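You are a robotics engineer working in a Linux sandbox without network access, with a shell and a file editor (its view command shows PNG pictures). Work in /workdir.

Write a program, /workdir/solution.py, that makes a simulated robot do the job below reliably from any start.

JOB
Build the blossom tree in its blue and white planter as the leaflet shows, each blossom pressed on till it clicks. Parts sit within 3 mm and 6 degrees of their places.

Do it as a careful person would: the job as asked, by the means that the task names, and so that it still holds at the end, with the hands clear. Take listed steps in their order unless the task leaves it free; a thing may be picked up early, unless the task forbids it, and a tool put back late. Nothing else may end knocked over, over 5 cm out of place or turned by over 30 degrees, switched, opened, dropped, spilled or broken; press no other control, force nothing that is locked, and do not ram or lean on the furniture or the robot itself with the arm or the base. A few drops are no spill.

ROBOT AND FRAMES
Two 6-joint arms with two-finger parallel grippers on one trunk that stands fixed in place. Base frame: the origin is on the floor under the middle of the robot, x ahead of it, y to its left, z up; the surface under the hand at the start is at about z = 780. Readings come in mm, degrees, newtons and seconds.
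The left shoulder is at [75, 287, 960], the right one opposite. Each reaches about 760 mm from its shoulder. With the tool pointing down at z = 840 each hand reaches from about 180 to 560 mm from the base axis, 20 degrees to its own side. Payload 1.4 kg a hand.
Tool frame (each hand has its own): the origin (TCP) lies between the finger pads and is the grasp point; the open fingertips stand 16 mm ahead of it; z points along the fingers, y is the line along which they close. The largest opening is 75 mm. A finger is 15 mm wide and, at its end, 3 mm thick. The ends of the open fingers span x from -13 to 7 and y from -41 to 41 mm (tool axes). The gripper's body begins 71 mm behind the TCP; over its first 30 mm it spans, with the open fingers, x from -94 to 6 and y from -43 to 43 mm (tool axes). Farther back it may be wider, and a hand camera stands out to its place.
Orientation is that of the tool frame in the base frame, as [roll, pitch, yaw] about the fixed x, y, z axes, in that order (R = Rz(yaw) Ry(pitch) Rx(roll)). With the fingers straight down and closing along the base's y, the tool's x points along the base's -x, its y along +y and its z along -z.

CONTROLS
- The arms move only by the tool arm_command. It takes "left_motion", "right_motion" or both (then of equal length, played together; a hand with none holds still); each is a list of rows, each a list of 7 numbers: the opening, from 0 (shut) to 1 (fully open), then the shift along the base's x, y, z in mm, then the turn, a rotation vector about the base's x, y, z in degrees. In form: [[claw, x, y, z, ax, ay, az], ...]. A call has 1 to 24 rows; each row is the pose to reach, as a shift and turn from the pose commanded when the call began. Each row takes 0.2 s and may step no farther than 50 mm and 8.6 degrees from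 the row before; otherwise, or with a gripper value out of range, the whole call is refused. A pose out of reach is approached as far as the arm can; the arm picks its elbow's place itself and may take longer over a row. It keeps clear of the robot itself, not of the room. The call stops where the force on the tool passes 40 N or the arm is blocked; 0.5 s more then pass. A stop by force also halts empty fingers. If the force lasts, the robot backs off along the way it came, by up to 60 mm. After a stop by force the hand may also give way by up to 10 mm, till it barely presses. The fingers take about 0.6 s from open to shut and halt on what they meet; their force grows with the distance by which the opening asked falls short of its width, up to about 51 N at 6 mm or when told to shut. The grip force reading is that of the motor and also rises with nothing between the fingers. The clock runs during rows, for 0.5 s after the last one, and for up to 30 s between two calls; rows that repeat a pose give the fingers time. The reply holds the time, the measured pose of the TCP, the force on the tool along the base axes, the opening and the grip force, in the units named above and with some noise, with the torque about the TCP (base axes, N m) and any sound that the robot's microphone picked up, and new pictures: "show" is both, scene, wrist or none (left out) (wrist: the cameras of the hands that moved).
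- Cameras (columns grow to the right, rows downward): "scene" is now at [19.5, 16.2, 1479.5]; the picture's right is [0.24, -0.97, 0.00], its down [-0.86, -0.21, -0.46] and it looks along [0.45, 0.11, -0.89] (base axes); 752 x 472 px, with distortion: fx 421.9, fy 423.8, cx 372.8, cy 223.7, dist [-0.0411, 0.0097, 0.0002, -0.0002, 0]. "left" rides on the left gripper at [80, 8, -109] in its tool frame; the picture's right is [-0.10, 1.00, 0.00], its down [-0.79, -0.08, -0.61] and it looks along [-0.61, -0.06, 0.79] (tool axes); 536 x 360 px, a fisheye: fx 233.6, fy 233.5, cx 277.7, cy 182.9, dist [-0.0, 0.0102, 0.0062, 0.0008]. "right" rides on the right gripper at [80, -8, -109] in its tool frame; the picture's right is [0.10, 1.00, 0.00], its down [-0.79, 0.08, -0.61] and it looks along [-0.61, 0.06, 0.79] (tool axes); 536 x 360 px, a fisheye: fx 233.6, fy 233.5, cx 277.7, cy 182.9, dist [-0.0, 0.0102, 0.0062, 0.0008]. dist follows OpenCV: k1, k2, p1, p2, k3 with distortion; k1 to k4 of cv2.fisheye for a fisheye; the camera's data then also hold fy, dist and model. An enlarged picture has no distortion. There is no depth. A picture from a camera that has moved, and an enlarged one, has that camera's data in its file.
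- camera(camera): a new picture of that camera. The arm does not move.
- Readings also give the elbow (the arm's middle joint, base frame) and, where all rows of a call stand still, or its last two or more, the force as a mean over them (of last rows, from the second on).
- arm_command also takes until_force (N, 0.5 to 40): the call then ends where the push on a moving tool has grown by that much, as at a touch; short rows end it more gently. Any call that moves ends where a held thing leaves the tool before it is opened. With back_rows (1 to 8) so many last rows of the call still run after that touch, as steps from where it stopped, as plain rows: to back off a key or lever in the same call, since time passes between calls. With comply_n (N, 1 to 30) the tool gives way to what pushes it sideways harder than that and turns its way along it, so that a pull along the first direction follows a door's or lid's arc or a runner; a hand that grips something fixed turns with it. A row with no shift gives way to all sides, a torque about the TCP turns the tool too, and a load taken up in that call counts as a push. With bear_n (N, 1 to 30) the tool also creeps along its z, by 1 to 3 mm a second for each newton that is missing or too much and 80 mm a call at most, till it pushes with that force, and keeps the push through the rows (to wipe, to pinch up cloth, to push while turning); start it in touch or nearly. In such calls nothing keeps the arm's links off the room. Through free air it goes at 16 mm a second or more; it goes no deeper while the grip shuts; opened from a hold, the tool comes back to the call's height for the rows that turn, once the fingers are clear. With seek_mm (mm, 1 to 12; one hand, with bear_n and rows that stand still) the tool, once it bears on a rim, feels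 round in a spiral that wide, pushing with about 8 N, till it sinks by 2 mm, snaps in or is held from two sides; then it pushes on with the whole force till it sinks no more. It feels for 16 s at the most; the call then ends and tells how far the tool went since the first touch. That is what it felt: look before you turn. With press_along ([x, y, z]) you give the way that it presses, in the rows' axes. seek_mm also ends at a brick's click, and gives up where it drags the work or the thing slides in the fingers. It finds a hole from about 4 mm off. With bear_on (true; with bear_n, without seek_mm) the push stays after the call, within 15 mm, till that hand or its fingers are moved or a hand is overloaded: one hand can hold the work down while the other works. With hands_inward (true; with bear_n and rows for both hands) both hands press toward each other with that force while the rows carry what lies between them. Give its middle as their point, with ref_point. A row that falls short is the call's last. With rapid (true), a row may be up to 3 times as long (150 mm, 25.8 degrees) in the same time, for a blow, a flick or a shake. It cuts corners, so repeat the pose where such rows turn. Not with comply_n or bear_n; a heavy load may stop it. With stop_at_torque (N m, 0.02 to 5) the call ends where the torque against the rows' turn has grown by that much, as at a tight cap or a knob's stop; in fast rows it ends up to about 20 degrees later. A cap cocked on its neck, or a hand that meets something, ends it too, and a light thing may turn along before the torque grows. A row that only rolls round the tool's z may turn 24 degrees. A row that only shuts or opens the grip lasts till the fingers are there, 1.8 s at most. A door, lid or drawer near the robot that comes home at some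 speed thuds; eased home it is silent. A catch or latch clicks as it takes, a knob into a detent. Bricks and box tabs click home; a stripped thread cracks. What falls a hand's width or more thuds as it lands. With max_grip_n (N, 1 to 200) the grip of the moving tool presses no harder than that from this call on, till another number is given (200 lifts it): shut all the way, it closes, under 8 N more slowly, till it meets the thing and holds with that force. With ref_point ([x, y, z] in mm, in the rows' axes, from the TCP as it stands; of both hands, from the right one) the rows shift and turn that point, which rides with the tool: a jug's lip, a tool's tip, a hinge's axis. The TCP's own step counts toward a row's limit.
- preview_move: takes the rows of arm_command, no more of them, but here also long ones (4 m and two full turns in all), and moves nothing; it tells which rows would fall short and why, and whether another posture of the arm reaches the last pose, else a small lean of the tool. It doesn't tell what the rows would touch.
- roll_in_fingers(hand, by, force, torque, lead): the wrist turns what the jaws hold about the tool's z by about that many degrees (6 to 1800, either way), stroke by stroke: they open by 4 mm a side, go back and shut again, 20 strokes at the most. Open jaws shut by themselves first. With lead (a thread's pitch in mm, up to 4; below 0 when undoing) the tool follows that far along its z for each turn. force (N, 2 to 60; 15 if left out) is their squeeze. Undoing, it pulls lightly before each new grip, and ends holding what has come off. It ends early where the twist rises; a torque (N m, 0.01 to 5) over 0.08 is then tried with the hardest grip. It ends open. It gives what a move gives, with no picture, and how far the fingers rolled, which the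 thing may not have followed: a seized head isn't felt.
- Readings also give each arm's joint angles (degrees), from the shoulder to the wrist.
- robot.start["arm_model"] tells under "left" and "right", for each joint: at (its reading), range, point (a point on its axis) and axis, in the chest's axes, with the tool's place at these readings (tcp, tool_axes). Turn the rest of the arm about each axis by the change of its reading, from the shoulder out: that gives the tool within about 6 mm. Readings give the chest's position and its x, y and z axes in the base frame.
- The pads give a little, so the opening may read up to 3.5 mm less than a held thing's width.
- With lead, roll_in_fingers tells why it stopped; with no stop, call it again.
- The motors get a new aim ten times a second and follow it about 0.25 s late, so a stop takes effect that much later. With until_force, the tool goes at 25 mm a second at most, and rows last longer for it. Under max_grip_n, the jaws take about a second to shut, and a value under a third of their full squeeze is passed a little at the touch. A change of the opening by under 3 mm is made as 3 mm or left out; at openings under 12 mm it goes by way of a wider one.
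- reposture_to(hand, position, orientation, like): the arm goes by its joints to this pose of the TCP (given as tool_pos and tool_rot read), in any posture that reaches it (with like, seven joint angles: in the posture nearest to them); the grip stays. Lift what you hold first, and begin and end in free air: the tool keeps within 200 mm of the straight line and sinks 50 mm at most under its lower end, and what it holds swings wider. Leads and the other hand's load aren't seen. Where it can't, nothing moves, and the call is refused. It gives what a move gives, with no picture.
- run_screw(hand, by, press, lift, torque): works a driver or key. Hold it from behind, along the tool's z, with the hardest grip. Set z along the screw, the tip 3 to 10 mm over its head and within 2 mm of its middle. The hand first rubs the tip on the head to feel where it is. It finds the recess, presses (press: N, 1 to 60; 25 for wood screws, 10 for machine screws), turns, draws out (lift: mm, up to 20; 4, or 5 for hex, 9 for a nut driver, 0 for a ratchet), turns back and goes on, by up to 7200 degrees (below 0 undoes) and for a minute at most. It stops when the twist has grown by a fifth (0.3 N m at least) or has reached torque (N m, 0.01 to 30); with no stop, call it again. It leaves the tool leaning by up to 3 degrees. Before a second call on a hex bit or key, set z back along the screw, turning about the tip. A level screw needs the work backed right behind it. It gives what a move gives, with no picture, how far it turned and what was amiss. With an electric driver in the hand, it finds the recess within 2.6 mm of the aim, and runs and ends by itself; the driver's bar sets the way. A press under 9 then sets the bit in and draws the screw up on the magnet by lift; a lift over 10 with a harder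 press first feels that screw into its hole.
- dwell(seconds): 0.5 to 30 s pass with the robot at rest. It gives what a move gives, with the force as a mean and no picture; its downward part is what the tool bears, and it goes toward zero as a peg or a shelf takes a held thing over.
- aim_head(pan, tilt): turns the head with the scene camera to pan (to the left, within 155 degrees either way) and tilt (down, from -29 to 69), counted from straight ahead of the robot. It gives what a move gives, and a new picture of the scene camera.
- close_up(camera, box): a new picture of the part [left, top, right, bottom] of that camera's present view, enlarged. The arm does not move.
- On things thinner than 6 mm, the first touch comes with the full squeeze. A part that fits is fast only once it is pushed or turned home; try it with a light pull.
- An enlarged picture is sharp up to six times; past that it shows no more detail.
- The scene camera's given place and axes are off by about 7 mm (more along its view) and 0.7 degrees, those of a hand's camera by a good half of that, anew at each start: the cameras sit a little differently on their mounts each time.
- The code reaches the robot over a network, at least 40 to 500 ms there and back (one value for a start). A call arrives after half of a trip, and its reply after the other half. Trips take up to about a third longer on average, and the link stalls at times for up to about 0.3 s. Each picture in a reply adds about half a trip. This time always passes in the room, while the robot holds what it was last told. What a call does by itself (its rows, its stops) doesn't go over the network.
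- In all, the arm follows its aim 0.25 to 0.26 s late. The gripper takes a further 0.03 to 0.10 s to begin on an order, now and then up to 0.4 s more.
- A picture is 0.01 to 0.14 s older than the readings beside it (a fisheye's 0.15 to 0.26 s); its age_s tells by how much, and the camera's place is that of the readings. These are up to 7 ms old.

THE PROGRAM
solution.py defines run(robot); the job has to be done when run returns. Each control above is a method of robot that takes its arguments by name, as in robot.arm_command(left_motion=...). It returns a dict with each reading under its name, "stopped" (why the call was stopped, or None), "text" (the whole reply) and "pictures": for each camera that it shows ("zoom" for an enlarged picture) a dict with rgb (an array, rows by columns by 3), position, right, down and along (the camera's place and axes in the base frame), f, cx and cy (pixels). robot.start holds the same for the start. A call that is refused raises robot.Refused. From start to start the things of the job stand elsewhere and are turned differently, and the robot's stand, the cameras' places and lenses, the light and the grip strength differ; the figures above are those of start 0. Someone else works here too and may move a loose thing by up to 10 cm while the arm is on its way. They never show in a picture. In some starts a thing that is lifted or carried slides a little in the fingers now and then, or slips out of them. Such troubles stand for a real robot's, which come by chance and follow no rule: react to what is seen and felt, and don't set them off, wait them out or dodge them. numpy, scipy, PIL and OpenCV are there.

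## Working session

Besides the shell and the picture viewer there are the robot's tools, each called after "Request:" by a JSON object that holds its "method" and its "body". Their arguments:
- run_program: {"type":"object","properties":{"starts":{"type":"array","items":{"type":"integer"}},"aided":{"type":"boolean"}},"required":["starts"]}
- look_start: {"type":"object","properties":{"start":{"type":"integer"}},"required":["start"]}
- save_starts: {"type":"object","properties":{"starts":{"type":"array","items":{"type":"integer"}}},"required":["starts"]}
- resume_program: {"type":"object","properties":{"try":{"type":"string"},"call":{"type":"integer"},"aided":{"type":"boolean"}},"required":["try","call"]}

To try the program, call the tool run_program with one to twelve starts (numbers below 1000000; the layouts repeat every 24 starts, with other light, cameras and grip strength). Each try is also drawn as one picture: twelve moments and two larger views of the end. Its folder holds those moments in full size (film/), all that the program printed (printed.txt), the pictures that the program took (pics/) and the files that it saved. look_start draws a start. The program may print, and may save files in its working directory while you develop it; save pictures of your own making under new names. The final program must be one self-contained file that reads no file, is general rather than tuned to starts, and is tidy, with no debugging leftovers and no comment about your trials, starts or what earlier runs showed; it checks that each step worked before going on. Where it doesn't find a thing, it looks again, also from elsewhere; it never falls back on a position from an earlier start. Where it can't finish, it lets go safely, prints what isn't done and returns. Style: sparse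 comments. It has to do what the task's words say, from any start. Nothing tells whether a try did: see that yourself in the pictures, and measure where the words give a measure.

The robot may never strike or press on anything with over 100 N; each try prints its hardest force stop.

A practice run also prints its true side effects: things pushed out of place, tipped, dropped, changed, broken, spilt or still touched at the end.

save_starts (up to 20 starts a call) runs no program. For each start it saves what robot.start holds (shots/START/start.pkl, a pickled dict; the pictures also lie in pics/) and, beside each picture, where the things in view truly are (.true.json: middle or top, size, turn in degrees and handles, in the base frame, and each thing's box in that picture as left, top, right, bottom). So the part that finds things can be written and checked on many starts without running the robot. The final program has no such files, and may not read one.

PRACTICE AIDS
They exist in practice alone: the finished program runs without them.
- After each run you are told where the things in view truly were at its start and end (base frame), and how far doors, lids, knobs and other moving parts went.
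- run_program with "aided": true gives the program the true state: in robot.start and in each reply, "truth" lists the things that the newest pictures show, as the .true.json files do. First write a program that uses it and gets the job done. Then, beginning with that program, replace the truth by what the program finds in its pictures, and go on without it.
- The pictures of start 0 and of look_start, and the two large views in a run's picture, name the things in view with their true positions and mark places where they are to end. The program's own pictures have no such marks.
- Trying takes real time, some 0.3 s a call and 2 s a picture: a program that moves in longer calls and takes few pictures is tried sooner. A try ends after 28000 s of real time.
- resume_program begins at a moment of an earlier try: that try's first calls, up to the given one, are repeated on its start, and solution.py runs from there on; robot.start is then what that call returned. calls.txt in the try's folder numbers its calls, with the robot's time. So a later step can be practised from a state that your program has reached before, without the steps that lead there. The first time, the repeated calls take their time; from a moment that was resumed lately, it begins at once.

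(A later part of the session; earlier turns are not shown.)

```bash
cd /workdir; sed -n 1740,2100p solution.py
```

```text
# ---------------------------------------------------------------- handling parts

SQUEEZE = 30


def centred(part):
    """The part's pose if it stood straight in its seat, in the middle of its play."""
    if part.parent is None or leans(part):
        return part.pose
    pivot = (part.shape.low[2] + DEPTH[part.shape] / 2) * UP
    return part.parent.pose @ frame(about(UP, yaw_of(part.local)), apply(part.local, pivot) - pivot)


def flat_in_jaws(local):
    """The nearest pose in the tool's frame at which two faces of a block lie flat on the pads."""
    normal = local[:3, np.abs(local[1, :3]).argmax()]
    return frame(turn(np.degrees(np.cross(normal, Y)) * np.sign(normal[1])) @ local[:3, :3], local[:3, 3])


class Worker:
    """Takes parts and puts them into seats, checking each move in the pictures."""

    def __init__(self, robot):
        self.rig = Rig(robot)
        self.belief, self.planner, self.finder = self.rig.belief, Planner(self.rig), Finder(self.rig)
        self.lost, self.fast, self.clearings = [], [], []
        self.spotter = self.aimed = None

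    def miss(self, *things):
        self.lost += [thing for thing in things if thing not in self.lost + self.fast]

    def note_click(self, part):
        """Puts a click that was heard down to this part."""
        if self.rig.snapped and part.shape is BLOSSOM and part.parent:
            self.fast.append(part)
            self.lost = [thing for thing in self.lost if thing is not part]
        self.rig.snapped = False

    def travel(self, hand, q):
        self.rig.swing(hand, *self.planner.route(hand, q))

    def park(self, hand):
        if hand is self.spotter:
            self.spotter = None
        if np.abs(hand.q - PARK).max() > 5:
            self.travel(hand, PARK)

    def jolt(self, thing, spread):
        """Allows for the thing having been moved by about the spread, as far as its seat lets it."""
        swing = min(2.0, 70 / thing.shape.radius)
        if thing.parent is None:
            lean = 0.2 if tilt_of(thing.pose) < 3 else 1
            self.belief.loosen(thing, spread * vec(1, 1, 0.2, lean, lean, swing))
        elif isinstance(thing.parent, Tool):
            self.belief.loosen(thing, spread * vec(0.7, 0.7, 0.7, 2, 2, 2))
            if thing.shape is ENVELOPE:
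                self.belief.assume(thing, thing.parent, flat_in_jaws(thing.local), [99, 99, 99, 0.4, 99, 0.4])
        else:
            self.belief.loosen(thing, min(spread, 2) * vec(0.3, 0.3, 0.5, 1.3 * swing, 1.3 * swing, swing))
            if thing.root.shape is RACK or spread > 2:
                self.jolt(thing.parent, spread)

    def watch(self, hand, point, radius, *needed, guesses=()):
        """Looks at what lies around the point. The guesses are other poses that the first needed thing may have."""
        rig = self.rig
        things = [t for t in rig.things if t.slot and norm(t.middle - point) < 1.5 * radius + t.shape.radius]
        spots = np.vstack([apply(t.pose, t.shape.skin[::8]) for t in needed])
        cameras = [hand.camera] + [self.spotter.camera] if self.spotter else [hand.camera]
        if share_seen(rig.head.pose[:3, 3], spots[norm(spots - point) < 45], hand.bodies) > (0.7 if self.spotter else 0.4):
            cameras.append(rig.head)
        views = [view for view in (rig.zoom(camera, point, radius) for camera in cameras) if view]
        for thing in things:
            self.belief.loosen(thing, [0.1] * 6 if thing.parent else [0.1, 0.1, 0.02, 0.02, 0.02, 0.1])
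        first = needed[0]
        if first is hand.held:
            guesses = [frame(about(Y, angle), (0, 0, 6)) @ shift(0, 0, -6) @ first.local for angle in (-12, 12, -25, 25, -40, 40)]
            guesses += [inv(hand.pose) @ moved(first.pose, -fall * UP) for fall in (12, 20, 28)]
        elif first.shape is BLOSSOM and first.parent:
            guesses = [*guesses, *cocked(first.local)]
        elif first.shape is ENVELOPE and first.parent:
            guesses = [tipped(guess, lean) for guess in guesses for lean in (0, -9, 9)]
        saved, best = self.belief.save(), (-9, None, None)
        for spread, penalty, local in [(0, 0, first.local), (1.5, 0.05, first.local), (4, 0.1, first.local)] + [(2, 0.15, g) for g in guesses]:
            if best[1] and (min(best[1]) > (0.85 if spread < 2 else 0.75) or (spread == 2 and best[1][0] > 0.75)):
                break
            self.belief.restore(saved)
            first.local = local
            for thing in needed:
                self.jolt(thing, spread)
            support = self.belief.fit(views, things + ([] if hand.held else hand.fingers), rig.scene)
            support = [max((value for other, value in support.items() if other is thing
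                            or (thing.shape in (PLANTER, RACK) and other.rides_on(thing))), default=0) for thing in needed]
            if views and (nearest := Edges(views[0], first, rig.scene, 1.5)).count > 30 and nearest.support() < 0.2:
                support[0] = 0
            if sum(support) - penalty > best[0]:
                best = sum(support) - penalty, support, self.belief.save()
        self.belief.restore(best[2])
        missing = [thing for thing, support in zip(needed, best[1]) if support < GOOD]
        if missing:
            self.miss(*missing)
            raise Trouble(f'the {missing[0].name} is not where it was expected')

    def reach(self, plan, base, *needed):
        """Brings the open jaws to the plan's grip on the base, looking twice on the way."""
        rig, hand, part = self.rig, plan.hand, needed[0]

        def grasp(distance=0):
            return backed((centred(base) if base is part else base.pose) @ plan.grip.pose, distance)

        def come(distance):
            rig.approach(hand, grasp(distance), grasp()[:3, 3], -15 * grasp()[:3, 2])
            return apply(inv(grasp(distance)), hand.pose[:3, 3])

        self.park(rig.other(hand))
        self.aimed, hand.opening = (hand, grasp()), min(plan.grip.opening, OPEN)
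        q = hand.posture(grasp(HOVER))
        self.travel(hand, q if hand.arm.room(q) > 2 and self.planner.room_around(hand, q) > 8 else hand.posture(grasp(RETREAT)))
        self.watch(hand, part.middle, part.shape.radius + 50, *needed)
        come(24)
        self.watch(hand, part.middle, part.shape.radius + 30, *needed)
        for attempt in range(8):
            miss = come(0)
            if norm(miss * (1, 1, 0.6)) < 1.3 + 0.2 * attempt:
                return
            if attempt and norm(miss) > 8:
                break
        raise Trouble(f'the {hand.side} hand does not get to the {part.name}')

    def grip(self, part, plan, force=SQUEEZE):
        rig, hand = self.rig, plan.hand
        self.reach(plan, part, part)
        rig.jaws(hand, 0, max_grip_n=force)
        if not np.clip(plan.grip.width - 5.5, 1, 10) < hand.width < plan.grip.width + 4.5:
            self.jolt(part, 3)
            self.miss(part)
            raise Trouble(f'the {hand.side} hand missed the {part.name}')
        self.belief.attach(part, hand.tool)
        hand.held, hand.gape = part, plan.grip.opening - hand.width
        self.jolt(part, 1.5)

    def take(self, part, plan):
        """Grips and lifts the part, lightly till its peg is out. Where that binds and the base comes along, it is put back."""
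        rig, hand, source = self.rig, plan.hand, Seat(part.parent, part.local)
        self.grip(part, plan, 10 if source.parent else SQUEEZE)
        self.watch(hand, part.middle, part.shape.radius + 25, part)
        if source.parent is None and part.shape in (PLATE, BLOSSOM) and part.pose[2, 3] < TABLE + 4:
            self.clearings += [apply(part.pose, (x, 0, 0))[:2] for x in ((0, -50, 50) if part.shape is PLATE else (0,))]
        low, clear = hand.pose, DEPTH[part.shape] + LIFT
        for rise, limit in ((11, 1.15), (clear, 2.3)) if source.parent else ((clear, np.inf),):
            high = moved(low, rise * UP)
            rig.slide(hand, high, pace=5)
            if hand.burden(hand.posture(high), part.pose[:3, 3]) > limit:
                rig.slide(hand, low, pace=4)
                if hand.pose[2, 3] < low[2, 3] + 6:
                    self.jolt(source.parent, 4)
                    self.release(hand, source)
                    raise Trouble(f'the {part.name} binds')
                rig.slide(hand, high, pace=5)
        if source.parent:
            rig.jaws(hand, 0, max_grip_n=SQUEEZE)
        self.jolt(part, 1)
        self.watch(hand, part.middle, part.shape.radius + 25, part)
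        risen = (part.pose - source.pose)[2, 3]
        if source.parent and risen < DEPTH[part.shape] - 2:
            rig.slide(hand, moved(hand.pose, -max(risen, 0) * UP), pace=4)
            self.release(hand, source)
            raise Trouble(f'the {part.name} slides in the fingers')
        if source.parent and risen < clear - LIFT / 2:
            rig.slide(hand, moved(hand.pose, (clear - risen) * UP), pace=5)

    def release(self, hand, seat):
        """Leaves the held part in the seat; the envelope, which tips easily, is let go of gently."""
        rig, part = self.rig, hand.held
        self.belief.attach(part, seat.parent)
        hand.held = None
        self.note_click(part)
        if part.shape is ENVELOPE:
            rig.jaws(hand, 0, max_grip_n=2)
        rig.jaws(hand, hand.width + min(hand.gape, GAPE - 2))
        rig.slide(hand, backed(hand.pose, RETREAT))
        for thing in filter(None, (part, seat.parent)):
            self.jolt(thing, 1.5)
        self.watch(hand, part.middle, part.shape.radius + 50, part, guesses=[seat.local])

    def lay(self, hand, seat):
        """Puts what the hand holds on the table."""
        part = hand.held
        self.aimed = hand, seat.pose @ inv(part.local)
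        self.travel(hand, hand.posture(moved(self.aimed[1], LIFT * UP)))
        self.jolt(part, 0.5)
        self.watch(hand, part.middle, part.shape.radius + 25, part)
        self.rig.slide(hand, seat.pose @ inv(part.local), pace=3)
        self.release(hand, seat)

    def post_spotter(self, hand, seat):
        """Has the other hand look on where the head sees too little."""
        other = self.rig.other(hand)
        insight = self.planner.insight(self.rig.head.pose[:3, 3], hand, seat)
        if insight < 0.5:
            for q in itertools.islice(self.planner.viewpoints(hand, seat), 3):
                with contextlib.suppress(Trouble):
                    self.travel(other, q)
                    self.spotter = other
                    return

    def insert(self, hand, seat):
        """Lines the held part up over its seat, dips it in with the shoulder alone and slides it home.

        Where it meets the rim, it is tried all around, first along the camera's sight, which is judged worst.
        """
        rig, part, base = self.rig, hand.held, seat.parent
        depth, end = DEPTH[part.shape], part.shape.low * UP
        play, aside = 1.0 if part.shape is BLOSSOM else 0.5, np.zeros(3)

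        def above(height):
            return moved(seat.pose, aside + height * seat.pose[:3, 2]) @ inv(part.local)

        def tip():
            return apply(part.pose, end)

        def miss():
            """The tip's place from the middle of the seat's mouth."""
            return apply(inv(seat.pose), tip() - aside) - end - depth * UP

        def arc():
            """The tip's way for a degree of the shoulder."""
            return hand.arm.twists(hand.q, tip())[:3, 1]

        def landing():
            way = seat.pose[:3, :3].T @ arc()
            return (miss() - way * miss()[2] / way[2])[:2]

        def look(spread=0.0):
            self.jolt(part, spread)
            self.jolt(base, spread)
            self.watch(hand, (part.middle + seat.pose[:3, 3]) / 2, max(part.shape.radius + 25, 60), part, base)

        def hover(height):
            rig.approach(hand, moved(above(depth), arc() * height / arc()[2]), tip(), 15 * UP)

        def dip(by):
            goal = hand.q + SHOULDER * by / -arc()[2]
            rig.follow(hand, np.linspace(hand.q, goal, 6)[1:])

        def line_up():
            for attempt in range(16):
                hover(4.5)
                limit = play + 0.03 * attempt
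                if attempt % 5 == 0 or (norm(landing()) < limit and 1.5 < miss()[2] < 8):
                    look()
                if norm(landing()) < 1.25 * limit and 1.5 < miss()[2] < 8:
                    return

        def sink():
            for side in (0, 1, 2, 3):
                if side:
                    rig.push(hand, tip(), about(UP, 120 * side) @ unit(seat.pose[:3, 3] - tip()) * (2, 2, 0) - 2 * UP)
                rig.slide(hand, above(-1), pace=3)
                rig.relax(hand)
                look(0.5)
                if miss()[2] > -3 or norm(miss()[:2]) > 4.5:
                    break
                if miss()[2] < min(depth / 2, 4.7) - depth:
                    self.belief.assume(part, base, seat.local, [0.8, 0.8, 1, 4, 4, 4])
                    return True
            rig.slide(hand, moved(hand.pose, (8 - miss()[2]) * UP), pace=4)
            return False

        self.aimed = hand, above(0)
        self.travel(hand, hand.posture(above(depth + LIFT)))
        look(0.4)
        self.post_spotter(hand, seat)
        hover(12)
        look()
        for distance, angle in ((0, 0), (0, 0), (1.7, 0), (1.7, 180), (1.7, 90), (1.7, 270), (3.3, 0), (3.3, 180)):
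            aside = distance * about(UP, angle) @ unit((tip() - hand.camera.pose[:3, 3]) * (1, 1, 0))
            line_up()
            dip(miss()[2] + 6)
            if rig.snapped and part.shape is BLOSSOM:
                return
            look(0.5)
            if miss()[2] > -2.5:
                dip(-10)
            elif part.shape is BLOSSOM or sink():
                return
            look(0.5)
        raise Trouble(f'the {part.name} does not go into its place')

    def press(self, hand, forces, slant=np.zeros(3)):
        """Pushes the held blossom down, harder each time, till it clicks; a push from the side keeps it over its place."""
        rig, start, counter = self.rig, hand.pose, np.zeros(3)
        for force in forces:
            drift = (hand.pose - start)[:3, 3] * (1, 1, 0)
            if not rig.snapped and norm(drift) < 9:
                counter = counter - 1.4 * norm(slant) * drift
                rig.push(hand, hand.held.pose[:3, 3], force * (slant - UP) + counter)
        if norm((hand.pose - start)[:3, 3]) > 8:
            rig.slide(hand, moved(start, -3 * UP), pace=3)
        rig.relax(hand)

    def pinch(self, blossom, plan):
        """Squeezes the blossom and its twig together, so that the loose branch bears no load."""
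        rig, hand, branch = self.rig, plan.hand, blossom.parent
        self.reach(plan, branch, blossom, branch)
        for force in (12, 20, 32):
            if not rig.snapped:
                rig.jaws(hand, 0, max_grip_n=force)
        self.note_click(blossom)
        rig.jaws(hand, plan.grip.opening)
        rig.slide(hand, backed(hand.pose, RETREAT))
        self.jolt(blossom, 1)
        self.jolt(branch, 1)
        self.watch(hand, blossom.middle, 70, blossom, branch)

    def straighten(self, envelope, plan):
        """Brings the jaws nearly together over the slot, so that the envelope falls back upright."""
        rig, hand = self.rig, plan.hand
        self.reach(plan, plan.seat, envelope, envelope.parent)
        for opening in (*np.arange(plan.grip.opening, 15, -4), plan.grip.width, plan.grip.opening):
            rig.jaws(hand, opening)
        rig.slide(hand, backed(hand.pose, RETREAT))
        self.finder.seat(envelope, plan.seat)

    def let_go(self, hand):
        """Opens the hand; its part is taken to be lost somewhere below."""
        part, hand.held = hand.held, None
        self.belief.attach(part, None)
        part.local = moved(part.local, (TABLE - part.middle[2]) * UP)
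        self.miss(*(thing for thing in self.rig.things if thing.rides_on(part)))
        self.rig.jaws(hand, hand.width + GAPE)

    def withdraw(self, hand):
        """Gets the hand clear after a trouble, and notes if it has lost what it held."""
        rig, part = self.rig, hand.held
        if np.abs(hand.q - PARK).max() < 5 and not part:
            return
        rig.relax(hand)
        if part:
            rig.jaws(hand, 0)
        if part and hand.width < 1:
            self.let_go(hand)
        elif not part and hand.opening == 0:
            rig.jaws(hand, hand.width + GAPE)
        if self.aimed and self.aimed[0] is hand:
            off = (hand.pose - self.aimed[1])[:3, 3]
            way, length = (UP, DEPTH[part.shape] + LIFT + 30 * (part in self.lost)) if hand.held else (-hand.pose[:3, 2], RETREAT)
            if norm(np.cross(off, way)) < 25 and off @ way < length - 5:
                rig.slide(hand, moved(hand.pose, way * (length - max(off @ way, 0))), pace=5)
        rig.anchor(hand)


# ---------------------------------------------------------------- the job

class Step:
    """One part to be fitted: the parts that would do, their right seats, and seats that allow a new grip."""

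    def __init__(self, name, parts, base, at, yaws=(0,), spare=()):
        self.name, self.parts, self.base = name, parts, base
        self.goals = [Seat(base, frame(about(UP, yaw), at)) for yaw in yaws]
        self.stops = [Seat(base, frame(about(UP, yaw), place), STOP_COST) for place in spare for yaw in (0, 90, 180, 270)]
```

```bash
cd /workdir; sed -n 2100,2492p solution.py
```

```text
        self.stops = [Seat(base, frame(about(UP, yaw), place), STOP_COST) for place in spare for yaw in (0, 90, 180, 270)]
        self.tries, self.part = 0, None

    def holds(self, part, slack=1.0):
        """Whether the part sits in one of the right seats."""
        if part.parent is not self.base:
            return False
        off = np.array([gap(part.local, goal.local) for goal in self.goals])
        turned = tilt_of(part.local) if part.shape is BLOSSOM else norm(off[:, 3:]).min()
        return norm(off[0, :3] * (1, 1, 0.8)) < 2.8 * slack and turned < 7 * slack

    def is_met_by(self, part, slack=1.0):
        return self.holds(part, slack) and not leans(part)

    def nearest(self, part):
        return min(self.goals, key=lambda goal: norm(gap(part.local, goal.local)))

    def twist(self, part):
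        return abs(gap(part.local, self.nearest(part).local)[5])

    def close(self, part):
        """Notes that the part now rests in the nearest of the right seats."""
        goal = self.nearest(part)
        self.part, part.rest = part, goal.local
        if part.shape is BLOSSOM:
            part.rest = frame(about(UP, yaw_of(part.local)), goal.local[:3, 3])


STOP_COST = 2.0
TRIES = 20


class Job(Worker):
    def __init__(self, robot):
        super().__init__(robot)
        self.planter, self.rack = Body(shape=PLANTER, name='planter'), Body(shape=RACK, name='rack')
        plate, trunk, envelope, long, short = (Body(shape=shape, name=name) for shape, name in (
            (PLATE, 'moss plate'), (TRUNK, 'trunk'), (ENVELOPE, 'envelope'), (LONG, 'long branch'), (SHORT, 'short branch')))
        self.racked = [trunk, envelope, long, short]
        self.blossoms = [Body(shape=BLOSSOM, name='blossom') for _ in range(6)]
        foot, sockets = HOLE + (SOIL + MOSS + 1.3) * UP, [at + UP for at in SOCKETS]
        self.steps = [
            Step(plate.name, [plate], self.planter, (SOIL + 0.4) * UP),
            Step(trunk.name, [trunk], self.planter, foot, spare=[foot]),
            Step(envelope.name, [envelope], self.planter, SLOT + (SOIL + MOSS - DEPTH[ENVELOPE]) * UP, (0, 180)),
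            Step(long.name, [long], trunk, sockets[0], spare=sockets),
            Step(short.name, [short], trunk, sockets[1], spare=sockets[1:])]
        pins = [(long, LONG_PINS[1]), (short, SHORT_PINS[1]), (long, LONG_PINS[0]), (short, SHORT_PINS[0]),
                (trunk, TRUNK_PINS[0]), (trunk, TRUNK_PINS[1])]
        self.steps += [Step(f'blossom on the {base.name}', self.blossoms, base, at + 0.3 * UP, range(0, 360, 72))
                       for base, at in pins]
        self.steps[1].stops.append(self.rack_seat(trunk))
        self.stand = Body(shape=STAND, name='leaflet')
        self.miss(self.stand, self.planter, plate, *self.racked, *self.blossoms)

    def wake(self):
        """Parks the hands and checks their cameras against their fingers."""
        for hand in self.rig.hands:
            self.rig.swing(hand, hand.q - (0, 14, 0, 0, 0, 0), PARK)
            self.rig.anchor(hand)
            self.rig.calibrate(hand)

    def rack_seat(self, part):
        return Seat(self.rack, shift(*ON_RACK[part.shape], RACK_TOP), 2 * STOP_COST)

    def place_rack(self, trunk, camera):
        """The rack, and what else should stand in it, from the trunk that does."""
        pose = frame(about(UP, yaw_of(trunk.pose)), (*trunk.pose[:2, 3], TABLE + RACK_TOP))
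        self.finder.settle(self.rack, pose @ inv(self.rack_seat(trunk).local))
        for part in self.racked:
            self.finder.seat(part, self.rack_seat(part))
        self.rig.things += [thing for thing in [self.rack] + self.racked if thing not in self.rig.things]
        self.found(self.rig.look([camera], apply(self.rack.pose, (10, 0, 60)), 140, self.racked))

    def found(self, support):
        self.lost = [thing for thing in self.lost if support.get(thing, 0) < GOOD]

    def seats_near(self, thing):
        """The seats in which a lost thing may well be."""
        things = self.rig.things
        seats = [seat for step in self.steps if thing in step.parts and not self.occupant(step, thing)
                 for seat in step.goals[:1] + step.stops]
        if thing.shape is BLOSSOM:
            seats += [Seat(seat.parent, local) for seat in seats for local in cocked(seat.local)]
        seats += [self.rack_seat(thing)] if thing in self.racked else []
        return [seat for seat in seats if thing in things and seat.parent in things and norm((seat.pose - thing.pose)[:2, 3]) < 50]

    def sight(self, camera, whole, things, propped=False):
        """Looks for lost things in a camera's view: in the seats near them, then lying anywhere."""
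        finder = self.finder
        for thing in list(things):
            if thing in self.lost and (finder.recognise(thing, self.seats_near(thing), camera)
                                       or finder.locate(thing, camera, whole, propped)):
                self.lost.remove(thing)
                if thing.shape in (PLANTER, PLATE, BLOSSOM):
                    self.planner.note_table(thing)
                if thing.shape is TRUNK and self.rack not in self.rig.things and not thing.parent and tilt_of(thing.pose) < 15:
                    self.place_rack(thing, camera)

    def review(self, root):
        """With the hands clear, looks where the planter or the rack is and what is still on it."""
        for hand in self.rig.hands:
            self.park(hand)
        support = self.finder.track(root, self.rig.head)
        self.found(support)
        self.miss(*(thing for thing in support if support[thing] < POOR))
        step = self.steps[2]
        if root is self.planter and root not in self.lost and step.holds(envelope := step.parts[0], 1.8):
            self.found({envelope: self.finder.plumb(envelope, step.nearest(envelope))})

    def search(self):
        """Finds lost things again: in a hand, moved with their base, or wherever the head can see."""
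        rig = self.rig
        for hand in rig.hands:
            near = [thing for thing in self.lost if thing in self.blossoms and thing.parent is None
                    and norm(thing.middle - hand.pose[:3, 3]) < 130]
            if near and not hand.held:
                self.sight(hand.camera, rig.glance(hand.camera), near)
            self.park(hand)
        for hand in rig.hands:
            if (part := hand.held) in self.lost:
                try:
                    self.watch(hand, hand.pose[:3, 3], 1.5 * part.shape.radius + 30, part)
                    self.lost.remove(part)
                except Trouble:
                    self.set_down(hand)
                    self.park(hand)
        for root in (self.planter, self.rack):
            if root in rig.things and any(thing.rides_on(root) for thing in self.lost):
                self.review(root)
        for lookout in LOOKOUTS:
            if self.lost:
                self.sight(rig.head, rig.aim_head(*lookout), self.lost)
        if rig.gaze != LOOKOUTS[0]:
            rig.aim_head(*LOOKOUTS[0])

    def scout(self, thing):
        """Looks with the hands' cameras for what the head does not find, and at last whether it lies propped up."""
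        rig = self.rig
        places = [t.middle[:2] for t in (thing, self.planter, self.rack) if t in rig.things] + [(420, -200), (420, 200)]
        for place in places:
            for hand, q in itertools.islice(self.planner.vantages(place), 2):
                with contextlib.suppress(Trouble):
                    self.park(rig.other(hand))
                    self.travel(hand, q)
                    self.sight(hand.camera, rig.glance(hand.camera), self.lost)
                if thing not in self.lost:
                    return
        for hand in rig.hands:
            self.park(hand)
        self.sight(rig.head, rig.aim_head(*LOOKOUTS[0]), [thing], propped=True)
        if thing in self.lost:
            raise Trouble(f'the {thing.name} is nowhere to be seen')

    def occupant(self, step, but=None):
        return next((part for part in step.parts if part not in (but, *self.lost) and step.holds(part, 2.5)), None)

    def done(self, step):
        return step.part in self.fast or step.part not in (None, *self.lost) and step.is_met_by(step.part, 1.7)

    def available(self, step):
        return [part for part in step.parts if part not in self.lost + self.fast]

    def free_places(self):
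        """Where things have been taken from the table, and the bare strip from there to the rack."""
        if not self.clearings or self.rack not in self.rig.things:
            return self.clearings
        first, last = self.clearings[0], apply(self.rack.pose, (0, -90, 0))[:2]
        return self.clearings[:5] + [(x, y) for x in np.arange(self.planner.edge + 45, self.planter.middle[0] + 30, 55)
                                     for y in np.arange(max(first[1], self.planter.middle[1] - 30), last[1], 55)]

    def table_stops(self, part, places):
        rests = [(rest, 0.5) for rest in ways_to_lie(part.shape)[:1 if part.shape is BLOSSOM else 2] if part.shape is not PLATE]
        if part.shape in (PLATE, BLOSSOM):
            rests.append((np.eye(4), 0))
        if part.parent is None and tilt_of(part.pose) > 20:
            rests.append((frame(part.pose[:3, :3], -bottom(part.shape, frame(part.pose[:3, :3])) * UP), 0.5))
        if part.shape is BLOSSOM and tilt_of(part.pose) > 120:
            rests += [(frame(about(Y, -tilt), (0, 0, 17 + fall)), tilt / 30 + fall / 4) for tilt in (80, 95) for fall in (0, 10, 25)]
        return [Seat(None, frame(about(UP, yaw), (*place, TABLE)) @ moved(rest, -apply(rest, part.shape.middle) * (1, 1, 0)), STOP_COST + cost)
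                for place in places for rest, cost in rests for yaw in range(0, 360, 30)]

    def candidates(self, step):
        """The parts to go on with: one that is in a hand or on the step's base, else all that are at hand."""
        loose = self.available(step)
        return [part for part in loose if isinstance(part.parent, Tool) or part.parent is step.base] or loose

    def choose(self, step):
        """The part to take for the step and the plan for it, or None."""
        best, slant = None, self.slant(step)
        for by_stops in (False, True):
            for part in self.candidates(step) if best is None or best[1].cost > 4.5 else ():
                places = self.free_places() + [part.middle[:2]] * (part.parent is None)
                stops = step.stops + self.table_stops(part, places) if by_stops else ()
                plan = self.planner.choose(part, step.goals, stops, slant)
                if plan and (best is None or plan.cost < best[1].cost):
                    best = part, plan
        return best

    def dislodge(self, part):
        """Gets a part that no plan suits to a free place, in any grip. Tells whether there was one."""
        hand = next((hand for hand in self.rig.hands if hand.held is part), None)
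        if not hand and part.parent is None and (plan := self.planner.pick(part, grips_of(part.shape) + rough_grips(part), 0)):
            hand = plan.hand
            self.grip(part, plan)
            self.rig.slide(hand, backed(hand.pose, RETREAT), pace=5)
        if hand:
            self.set_down(hand)
        return bool(hand)

    def hemmed_in(self):
        """The loose blossoms that will be hard to take once the tree stands."""
        things, ghosts = self.rig.things, {self.planter: self.planter}
        loose = [blossom for blossom in self.blossoms if blossom in things and blossom.parent is None]
        for step in self.steps:
            ghosts[step if len(step.parts) > 1 else step.parts[0]] = Body(step.goals[0].local, ghosts[step.base], step.parts[0].shape)
        self.rig.things = things + list(ghosts.values())
        ease = [self.planner.ease(blossom) for blossom in loose]
        self.rig.things = things
        return [blossom for blossom, cost in zip(loose, ease) if cost > 0.9 and self.planner.ease(blossom) < cost - 0.4]

    def set_down(self, hand):
        """Lets go of what the hand holds, however it lies in the fingers, low over a free place or else where it is."""
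        rig, part = self.rig, hand.held
        others = self.planner.obstacles(part)
        hanging = max(16, apply(part.local, part.shape.points)[:, 2].max())
        for place, yaw in itertools.product(self.free_places(), (0, 45, -45, 90, -90)):
            pose = frame(about(UP, yaw) @ about(Y, 180), (*place, TABLE + hanging + 4))
            if (np.isfinite(strain(hand, pose) + self.planner.crowding(hand, pose, LIFT, hand.width + GAPE, others))
                    and self.planner.has_room(part, Seat(None, pose @ part.local), others)):
                with contextlib.suppress(Trouble):
                    self.park(rig.other(hand))
                    self.travel(hand, hand.posture(moved(pose, LIFT * UP)))
                    break
        for _ in range(8):
            if (room := self.planner.room_around(hand, hand.q)) > 7:
                rig.slide(hand, moved(hand.pose, (4 - room) * UP), pace=4)
        self.let_go(hand)
        rig.slide(hand, backed(hand.pose, RETREAT))

    def put_aside(self, part):
        others = self.planner.obstacles(part)
        places = [seat for seat in self.table_stops(part, self.free_places()) if self.planner.has_room(part, seat, others)]
        plan = places and self.planner.choose(part, places)
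        if not plan:
            self.dislodge(part)
            return
        if plan.hand.held is not part:
            self.take(part, plan)
        self.lay(plan.hand, plan.seat)

    def pinch_plan(self, step):
        if step.base.shape in (LONG, SHORT) and step.tries % 8 < 6:
            return self.planner.pinch(step.base, step.goals[0].local[:3, 3])
        return None

    def slant(self, step):
        """The sideways share of a push on a branch's pin, toward the trunk, so that the tree does not lean away."""
        if step.base.shape not in (LONG, SHORT) or self.pinch_plan(step):
            return np.zeros(3)
        return 0.35 * unit((step.base.parent.pose - step.goals[0].pose)[:3, 3] * (1, 1, 0))

    def press_home(self, hand, step):
        self.press(hand, (6, 10, 15, 21, 28) if step.base.shape is TRUNK else (3, 5, 7, 9, 12, 15, 19), self.slant(step))

    def carry(self, step, part, plan):
        """Takes the part to the step's seat, or to a stop on the way where it can be gripped anew."""
        rig, hand, seat = self.rig, plan.hand, plan.seat
        if hand.held is not part:
            self.take(part, plan)
        if seat.parent is None:
            self.lay(hand, seat)
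            return
        rig.snapped = False
        try:
            self.insert(hand, seat)
            if self.pinch_plan(step):
                self.press(hand, [2.5])
            elif part.shape is BLOSSOM:
                self.press_home(hand, step)
        except Trouble:
            if not (rig.snapped and part.shape is BLOSSOM):
                raise
        self.release(hand, seat)

    def bring(self, step):
        """Moves a part for the step, if need be through the space behind the work where other things may stand."""
        part = self.occupant(step)
        for leeway in (0, 60) if part and leans(part) and step.tries % 8 else ():
            self.planner.leeway = leeway
            if plan := self.planner.pick(part, clasps(), 0, step.nearest(part)):
                self.straighten(part, plan)
                return
        for leeway in (0, 60):
            self.planner.leeway = leeway
            if best := self.choose(step):
                self.carry(step, *best)
                return
            if any(map(self.dislodge, self.candidates(step))):
                return
        self.miss(*(parts := self.candidates(step)))
        if step.tries % 2:
            self.scout(parts[0])
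        raise Trouble(f'there is no way to grip the {step.parts[0].name}')

    def click(self, step, blossom):
        """Presses home a blossom that sits loose on its pin."""
        seat = Seat(step.base, blossom.local)
        if plan := self.pinch_plan(step):
            self.pinch(blossom, plan)
        elif plan := self.planner.choose(blossom, [seat], slant=self.slant(step)):
            self.grip(blossom, plan)
            with contextlib.suppress(Trouble):
                self.press_home(plan.hand, step)
            self.release(plan.hand, seat)
        if blossom not in self.fast:
            raise Trouble(f'the {step.name} does not click')

    def advance(self, step):
        """Brings the step one move nearer to its end."""
        step.part, self.planner.leeway = None, 0
        begun = any(part.parent is step.base for part in self.available(step))
        held = [hand.held for hand in self.rig.hands if hand.held and (begun or hand.held not in step.parts)]
        part = self.occupant(step)
        if part and part.shape is BLOSSOM:
            self.note_click(part)
        elif part and (part.shape is ENVELOPE or not step.holds(part)):
            self.jolt(part, 2)
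            self.review(self.planter)
        if part and part.shape is not BLOSSOM and part not in self.lost and step.is_met_by(part):
            step.close(part)
            if part.shape is TRUNK:
                self.fast.append(self.steps[0].part)
        elif held:
            self.put_aside(held[0])
        elif step.base in self.lost or not (part or self.available(step)):
            self.scout(next((thing for thing in self.lost if thing in (step.base, *step.parts)), step.parts[0]))
        elif part and part.shape is BLOSSOM and (part in self.fast or step.tries > 4 or step.twist(part) < 6):
            if part not in self.fast:
                self.click(step, part)
            step.close(part)
            self.belief.assume(part, step.base, part.rest, [0.3, 0.3, 0.3, 1, 1, 5])
        else:
            self.bring(step)

    def attempt(self, action, *arguments):
        """Finds what was lost, then acts; after a trouble the hands get clear and will shun that pose."""
        self.aimed = None
        try:
            if self.lost:
                self.search()
            action(*arguments)
        except (Trouble, ValueError) as trouble:
            print(f'Setback: {trouble}.')
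            self.planner.failures += [self.aimed] if self.aimed else []
            for hand in self.rig.hands:
                with contextlib.suppress(Trouble):
                    self.withdraw(hand)

    def undone(self):
        return [step for step in self.steps if not self.done(step)]

    def build(self):
        """Does the first undone step over and over, and reviews the tree whenever it seems complete."""
        while self.undone():
            step = self.undone()[0]
            if step.tries == TRIES:
                return
            if step is self.steps[1] and not step.tries:
                for blossom in self.hemmed_in():
                    self.attempt(self.put_aside, blossom)
            step.tries += 1
            self.attempt(self.advance, step)
            if not self.undone():
                self.attempt(self.review, self.planter)

    def finish(self):
        """Puts down whatever is still held and parks the hands."""
        for hand in self.rig.hands:
            with contextlib.suppress(Trouble):
                if hand.held:
                    self.set_down(hand)
                self.park(hand)


def run(robot):
    job = Job(robot)
    with contextlib.suppress(Trouble):
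        job.wake()
    job.build()
    job.finish()
    undone = [step.name for step in job.undone()]
    print('Not done: ' + ', '.join(undone) if undone else 'The blossom tree is built.')
```

```bash
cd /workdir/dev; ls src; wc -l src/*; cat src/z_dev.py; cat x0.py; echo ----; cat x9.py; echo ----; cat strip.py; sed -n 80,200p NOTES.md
```

```text
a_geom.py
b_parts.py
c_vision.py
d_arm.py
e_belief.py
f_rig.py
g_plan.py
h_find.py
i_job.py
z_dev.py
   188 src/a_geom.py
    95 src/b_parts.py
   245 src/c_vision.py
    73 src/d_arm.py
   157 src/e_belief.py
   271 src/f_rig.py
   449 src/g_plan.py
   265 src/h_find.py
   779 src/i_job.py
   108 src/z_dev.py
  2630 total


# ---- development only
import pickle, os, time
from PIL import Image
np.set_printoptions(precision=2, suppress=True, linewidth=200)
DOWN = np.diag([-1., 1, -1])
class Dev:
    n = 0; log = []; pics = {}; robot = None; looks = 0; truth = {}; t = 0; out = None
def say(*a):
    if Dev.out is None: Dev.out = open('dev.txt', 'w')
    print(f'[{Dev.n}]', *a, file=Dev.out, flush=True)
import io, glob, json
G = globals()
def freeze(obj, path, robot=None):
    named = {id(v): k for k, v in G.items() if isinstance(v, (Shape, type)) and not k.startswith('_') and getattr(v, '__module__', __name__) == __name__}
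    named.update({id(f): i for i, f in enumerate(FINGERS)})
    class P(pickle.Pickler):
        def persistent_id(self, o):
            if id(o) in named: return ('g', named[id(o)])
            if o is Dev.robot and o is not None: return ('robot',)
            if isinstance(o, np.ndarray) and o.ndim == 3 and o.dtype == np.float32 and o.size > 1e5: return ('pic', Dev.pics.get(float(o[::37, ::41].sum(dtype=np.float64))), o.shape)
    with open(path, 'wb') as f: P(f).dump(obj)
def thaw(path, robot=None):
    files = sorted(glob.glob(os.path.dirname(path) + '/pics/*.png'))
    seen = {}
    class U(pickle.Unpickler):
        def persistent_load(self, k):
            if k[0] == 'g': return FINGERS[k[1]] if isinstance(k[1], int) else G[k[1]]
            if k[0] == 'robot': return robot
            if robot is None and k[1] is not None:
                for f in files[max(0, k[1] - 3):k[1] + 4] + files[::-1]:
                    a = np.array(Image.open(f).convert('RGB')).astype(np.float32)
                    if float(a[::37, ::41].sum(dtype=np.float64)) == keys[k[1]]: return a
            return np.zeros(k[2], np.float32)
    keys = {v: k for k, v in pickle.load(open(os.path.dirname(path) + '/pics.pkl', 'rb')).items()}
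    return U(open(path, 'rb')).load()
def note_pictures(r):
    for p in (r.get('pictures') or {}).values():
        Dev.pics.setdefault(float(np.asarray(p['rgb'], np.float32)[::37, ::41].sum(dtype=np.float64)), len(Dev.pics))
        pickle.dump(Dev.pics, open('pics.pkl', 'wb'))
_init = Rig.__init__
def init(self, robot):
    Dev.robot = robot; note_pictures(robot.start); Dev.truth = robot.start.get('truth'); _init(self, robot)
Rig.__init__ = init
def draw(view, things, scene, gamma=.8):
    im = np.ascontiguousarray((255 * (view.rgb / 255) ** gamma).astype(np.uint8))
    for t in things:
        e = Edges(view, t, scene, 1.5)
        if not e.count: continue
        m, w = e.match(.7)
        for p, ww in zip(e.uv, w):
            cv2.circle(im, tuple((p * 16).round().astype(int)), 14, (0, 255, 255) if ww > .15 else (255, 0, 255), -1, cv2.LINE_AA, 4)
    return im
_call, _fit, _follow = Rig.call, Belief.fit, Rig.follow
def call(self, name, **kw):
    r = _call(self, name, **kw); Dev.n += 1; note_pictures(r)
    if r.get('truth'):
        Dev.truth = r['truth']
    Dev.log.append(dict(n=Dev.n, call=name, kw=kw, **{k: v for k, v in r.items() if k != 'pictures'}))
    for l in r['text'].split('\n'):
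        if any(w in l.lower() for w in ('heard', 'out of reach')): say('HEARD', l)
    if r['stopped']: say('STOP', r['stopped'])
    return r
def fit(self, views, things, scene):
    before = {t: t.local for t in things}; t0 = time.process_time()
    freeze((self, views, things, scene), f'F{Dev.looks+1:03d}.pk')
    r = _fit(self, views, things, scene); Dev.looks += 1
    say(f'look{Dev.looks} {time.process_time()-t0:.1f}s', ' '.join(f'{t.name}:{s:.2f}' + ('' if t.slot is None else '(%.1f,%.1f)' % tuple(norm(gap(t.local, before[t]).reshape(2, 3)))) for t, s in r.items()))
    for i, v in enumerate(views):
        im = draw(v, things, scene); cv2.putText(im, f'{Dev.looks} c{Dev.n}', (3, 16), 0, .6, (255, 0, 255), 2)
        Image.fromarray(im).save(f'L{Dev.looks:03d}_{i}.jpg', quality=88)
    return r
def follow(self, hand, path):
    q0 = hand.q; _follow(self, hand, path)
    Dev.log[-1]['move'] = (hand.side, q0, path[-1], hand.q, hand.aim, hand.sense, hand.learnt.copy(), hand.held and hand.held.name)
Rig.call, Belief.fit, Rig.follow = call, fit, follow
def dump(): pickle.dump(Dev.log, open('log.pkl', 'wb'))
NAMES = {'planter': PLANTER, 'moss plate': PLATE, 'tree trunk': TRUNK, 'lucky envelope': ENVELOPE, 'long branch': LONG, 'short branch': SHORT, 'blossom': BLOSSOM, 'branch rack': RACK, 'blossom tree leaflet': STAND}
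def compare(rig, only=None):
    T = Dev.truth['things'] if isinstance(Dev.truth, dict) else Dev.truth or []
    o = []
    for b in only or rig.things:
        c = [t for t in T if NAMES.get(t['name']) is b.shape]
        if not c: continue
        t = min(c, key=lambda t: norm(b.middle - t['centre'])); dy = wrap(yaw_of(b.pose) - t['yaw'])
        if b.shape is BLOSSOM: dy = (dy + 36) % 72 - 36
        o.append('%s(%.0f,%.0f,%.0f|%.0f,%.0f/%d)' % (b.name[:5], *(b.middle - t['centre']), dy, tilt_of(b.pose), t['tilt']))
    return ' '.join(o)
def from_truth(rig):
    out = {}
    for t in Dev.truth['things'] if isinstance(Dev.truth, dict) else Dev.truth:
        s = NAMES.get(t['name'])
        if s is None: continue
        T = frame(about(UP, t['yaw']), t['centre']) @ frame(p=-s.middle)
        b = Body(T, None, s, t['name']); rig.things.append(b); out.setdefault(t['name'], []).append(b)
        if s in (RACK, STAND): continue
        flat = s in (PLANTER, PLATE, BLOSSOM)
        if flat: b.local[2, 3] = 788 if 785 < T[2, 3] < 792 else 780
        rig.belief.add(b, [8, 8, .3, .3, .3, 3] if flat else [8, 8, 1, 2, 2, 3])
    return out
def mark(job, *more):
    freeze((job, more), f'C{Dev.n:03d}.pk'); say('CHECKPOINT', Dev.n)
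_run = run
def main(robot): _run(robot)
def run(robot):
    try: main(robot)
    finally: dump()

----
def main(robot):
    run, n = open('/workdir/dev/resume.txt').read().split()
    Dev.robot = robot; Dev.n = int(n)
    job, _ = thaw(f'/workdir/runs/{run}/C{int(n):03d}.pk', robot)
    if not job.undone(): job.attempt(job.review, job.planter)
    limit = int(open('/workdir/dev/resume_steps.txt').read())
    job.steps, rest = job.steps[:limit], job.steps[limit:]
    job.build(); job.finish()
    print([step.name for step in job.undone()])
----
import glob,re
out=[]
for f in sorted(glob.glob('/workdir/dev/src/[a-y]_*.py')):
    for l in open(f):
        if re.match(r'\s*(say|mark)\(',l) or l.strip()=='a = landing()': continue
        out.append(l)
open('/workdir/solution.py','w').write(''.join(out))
```

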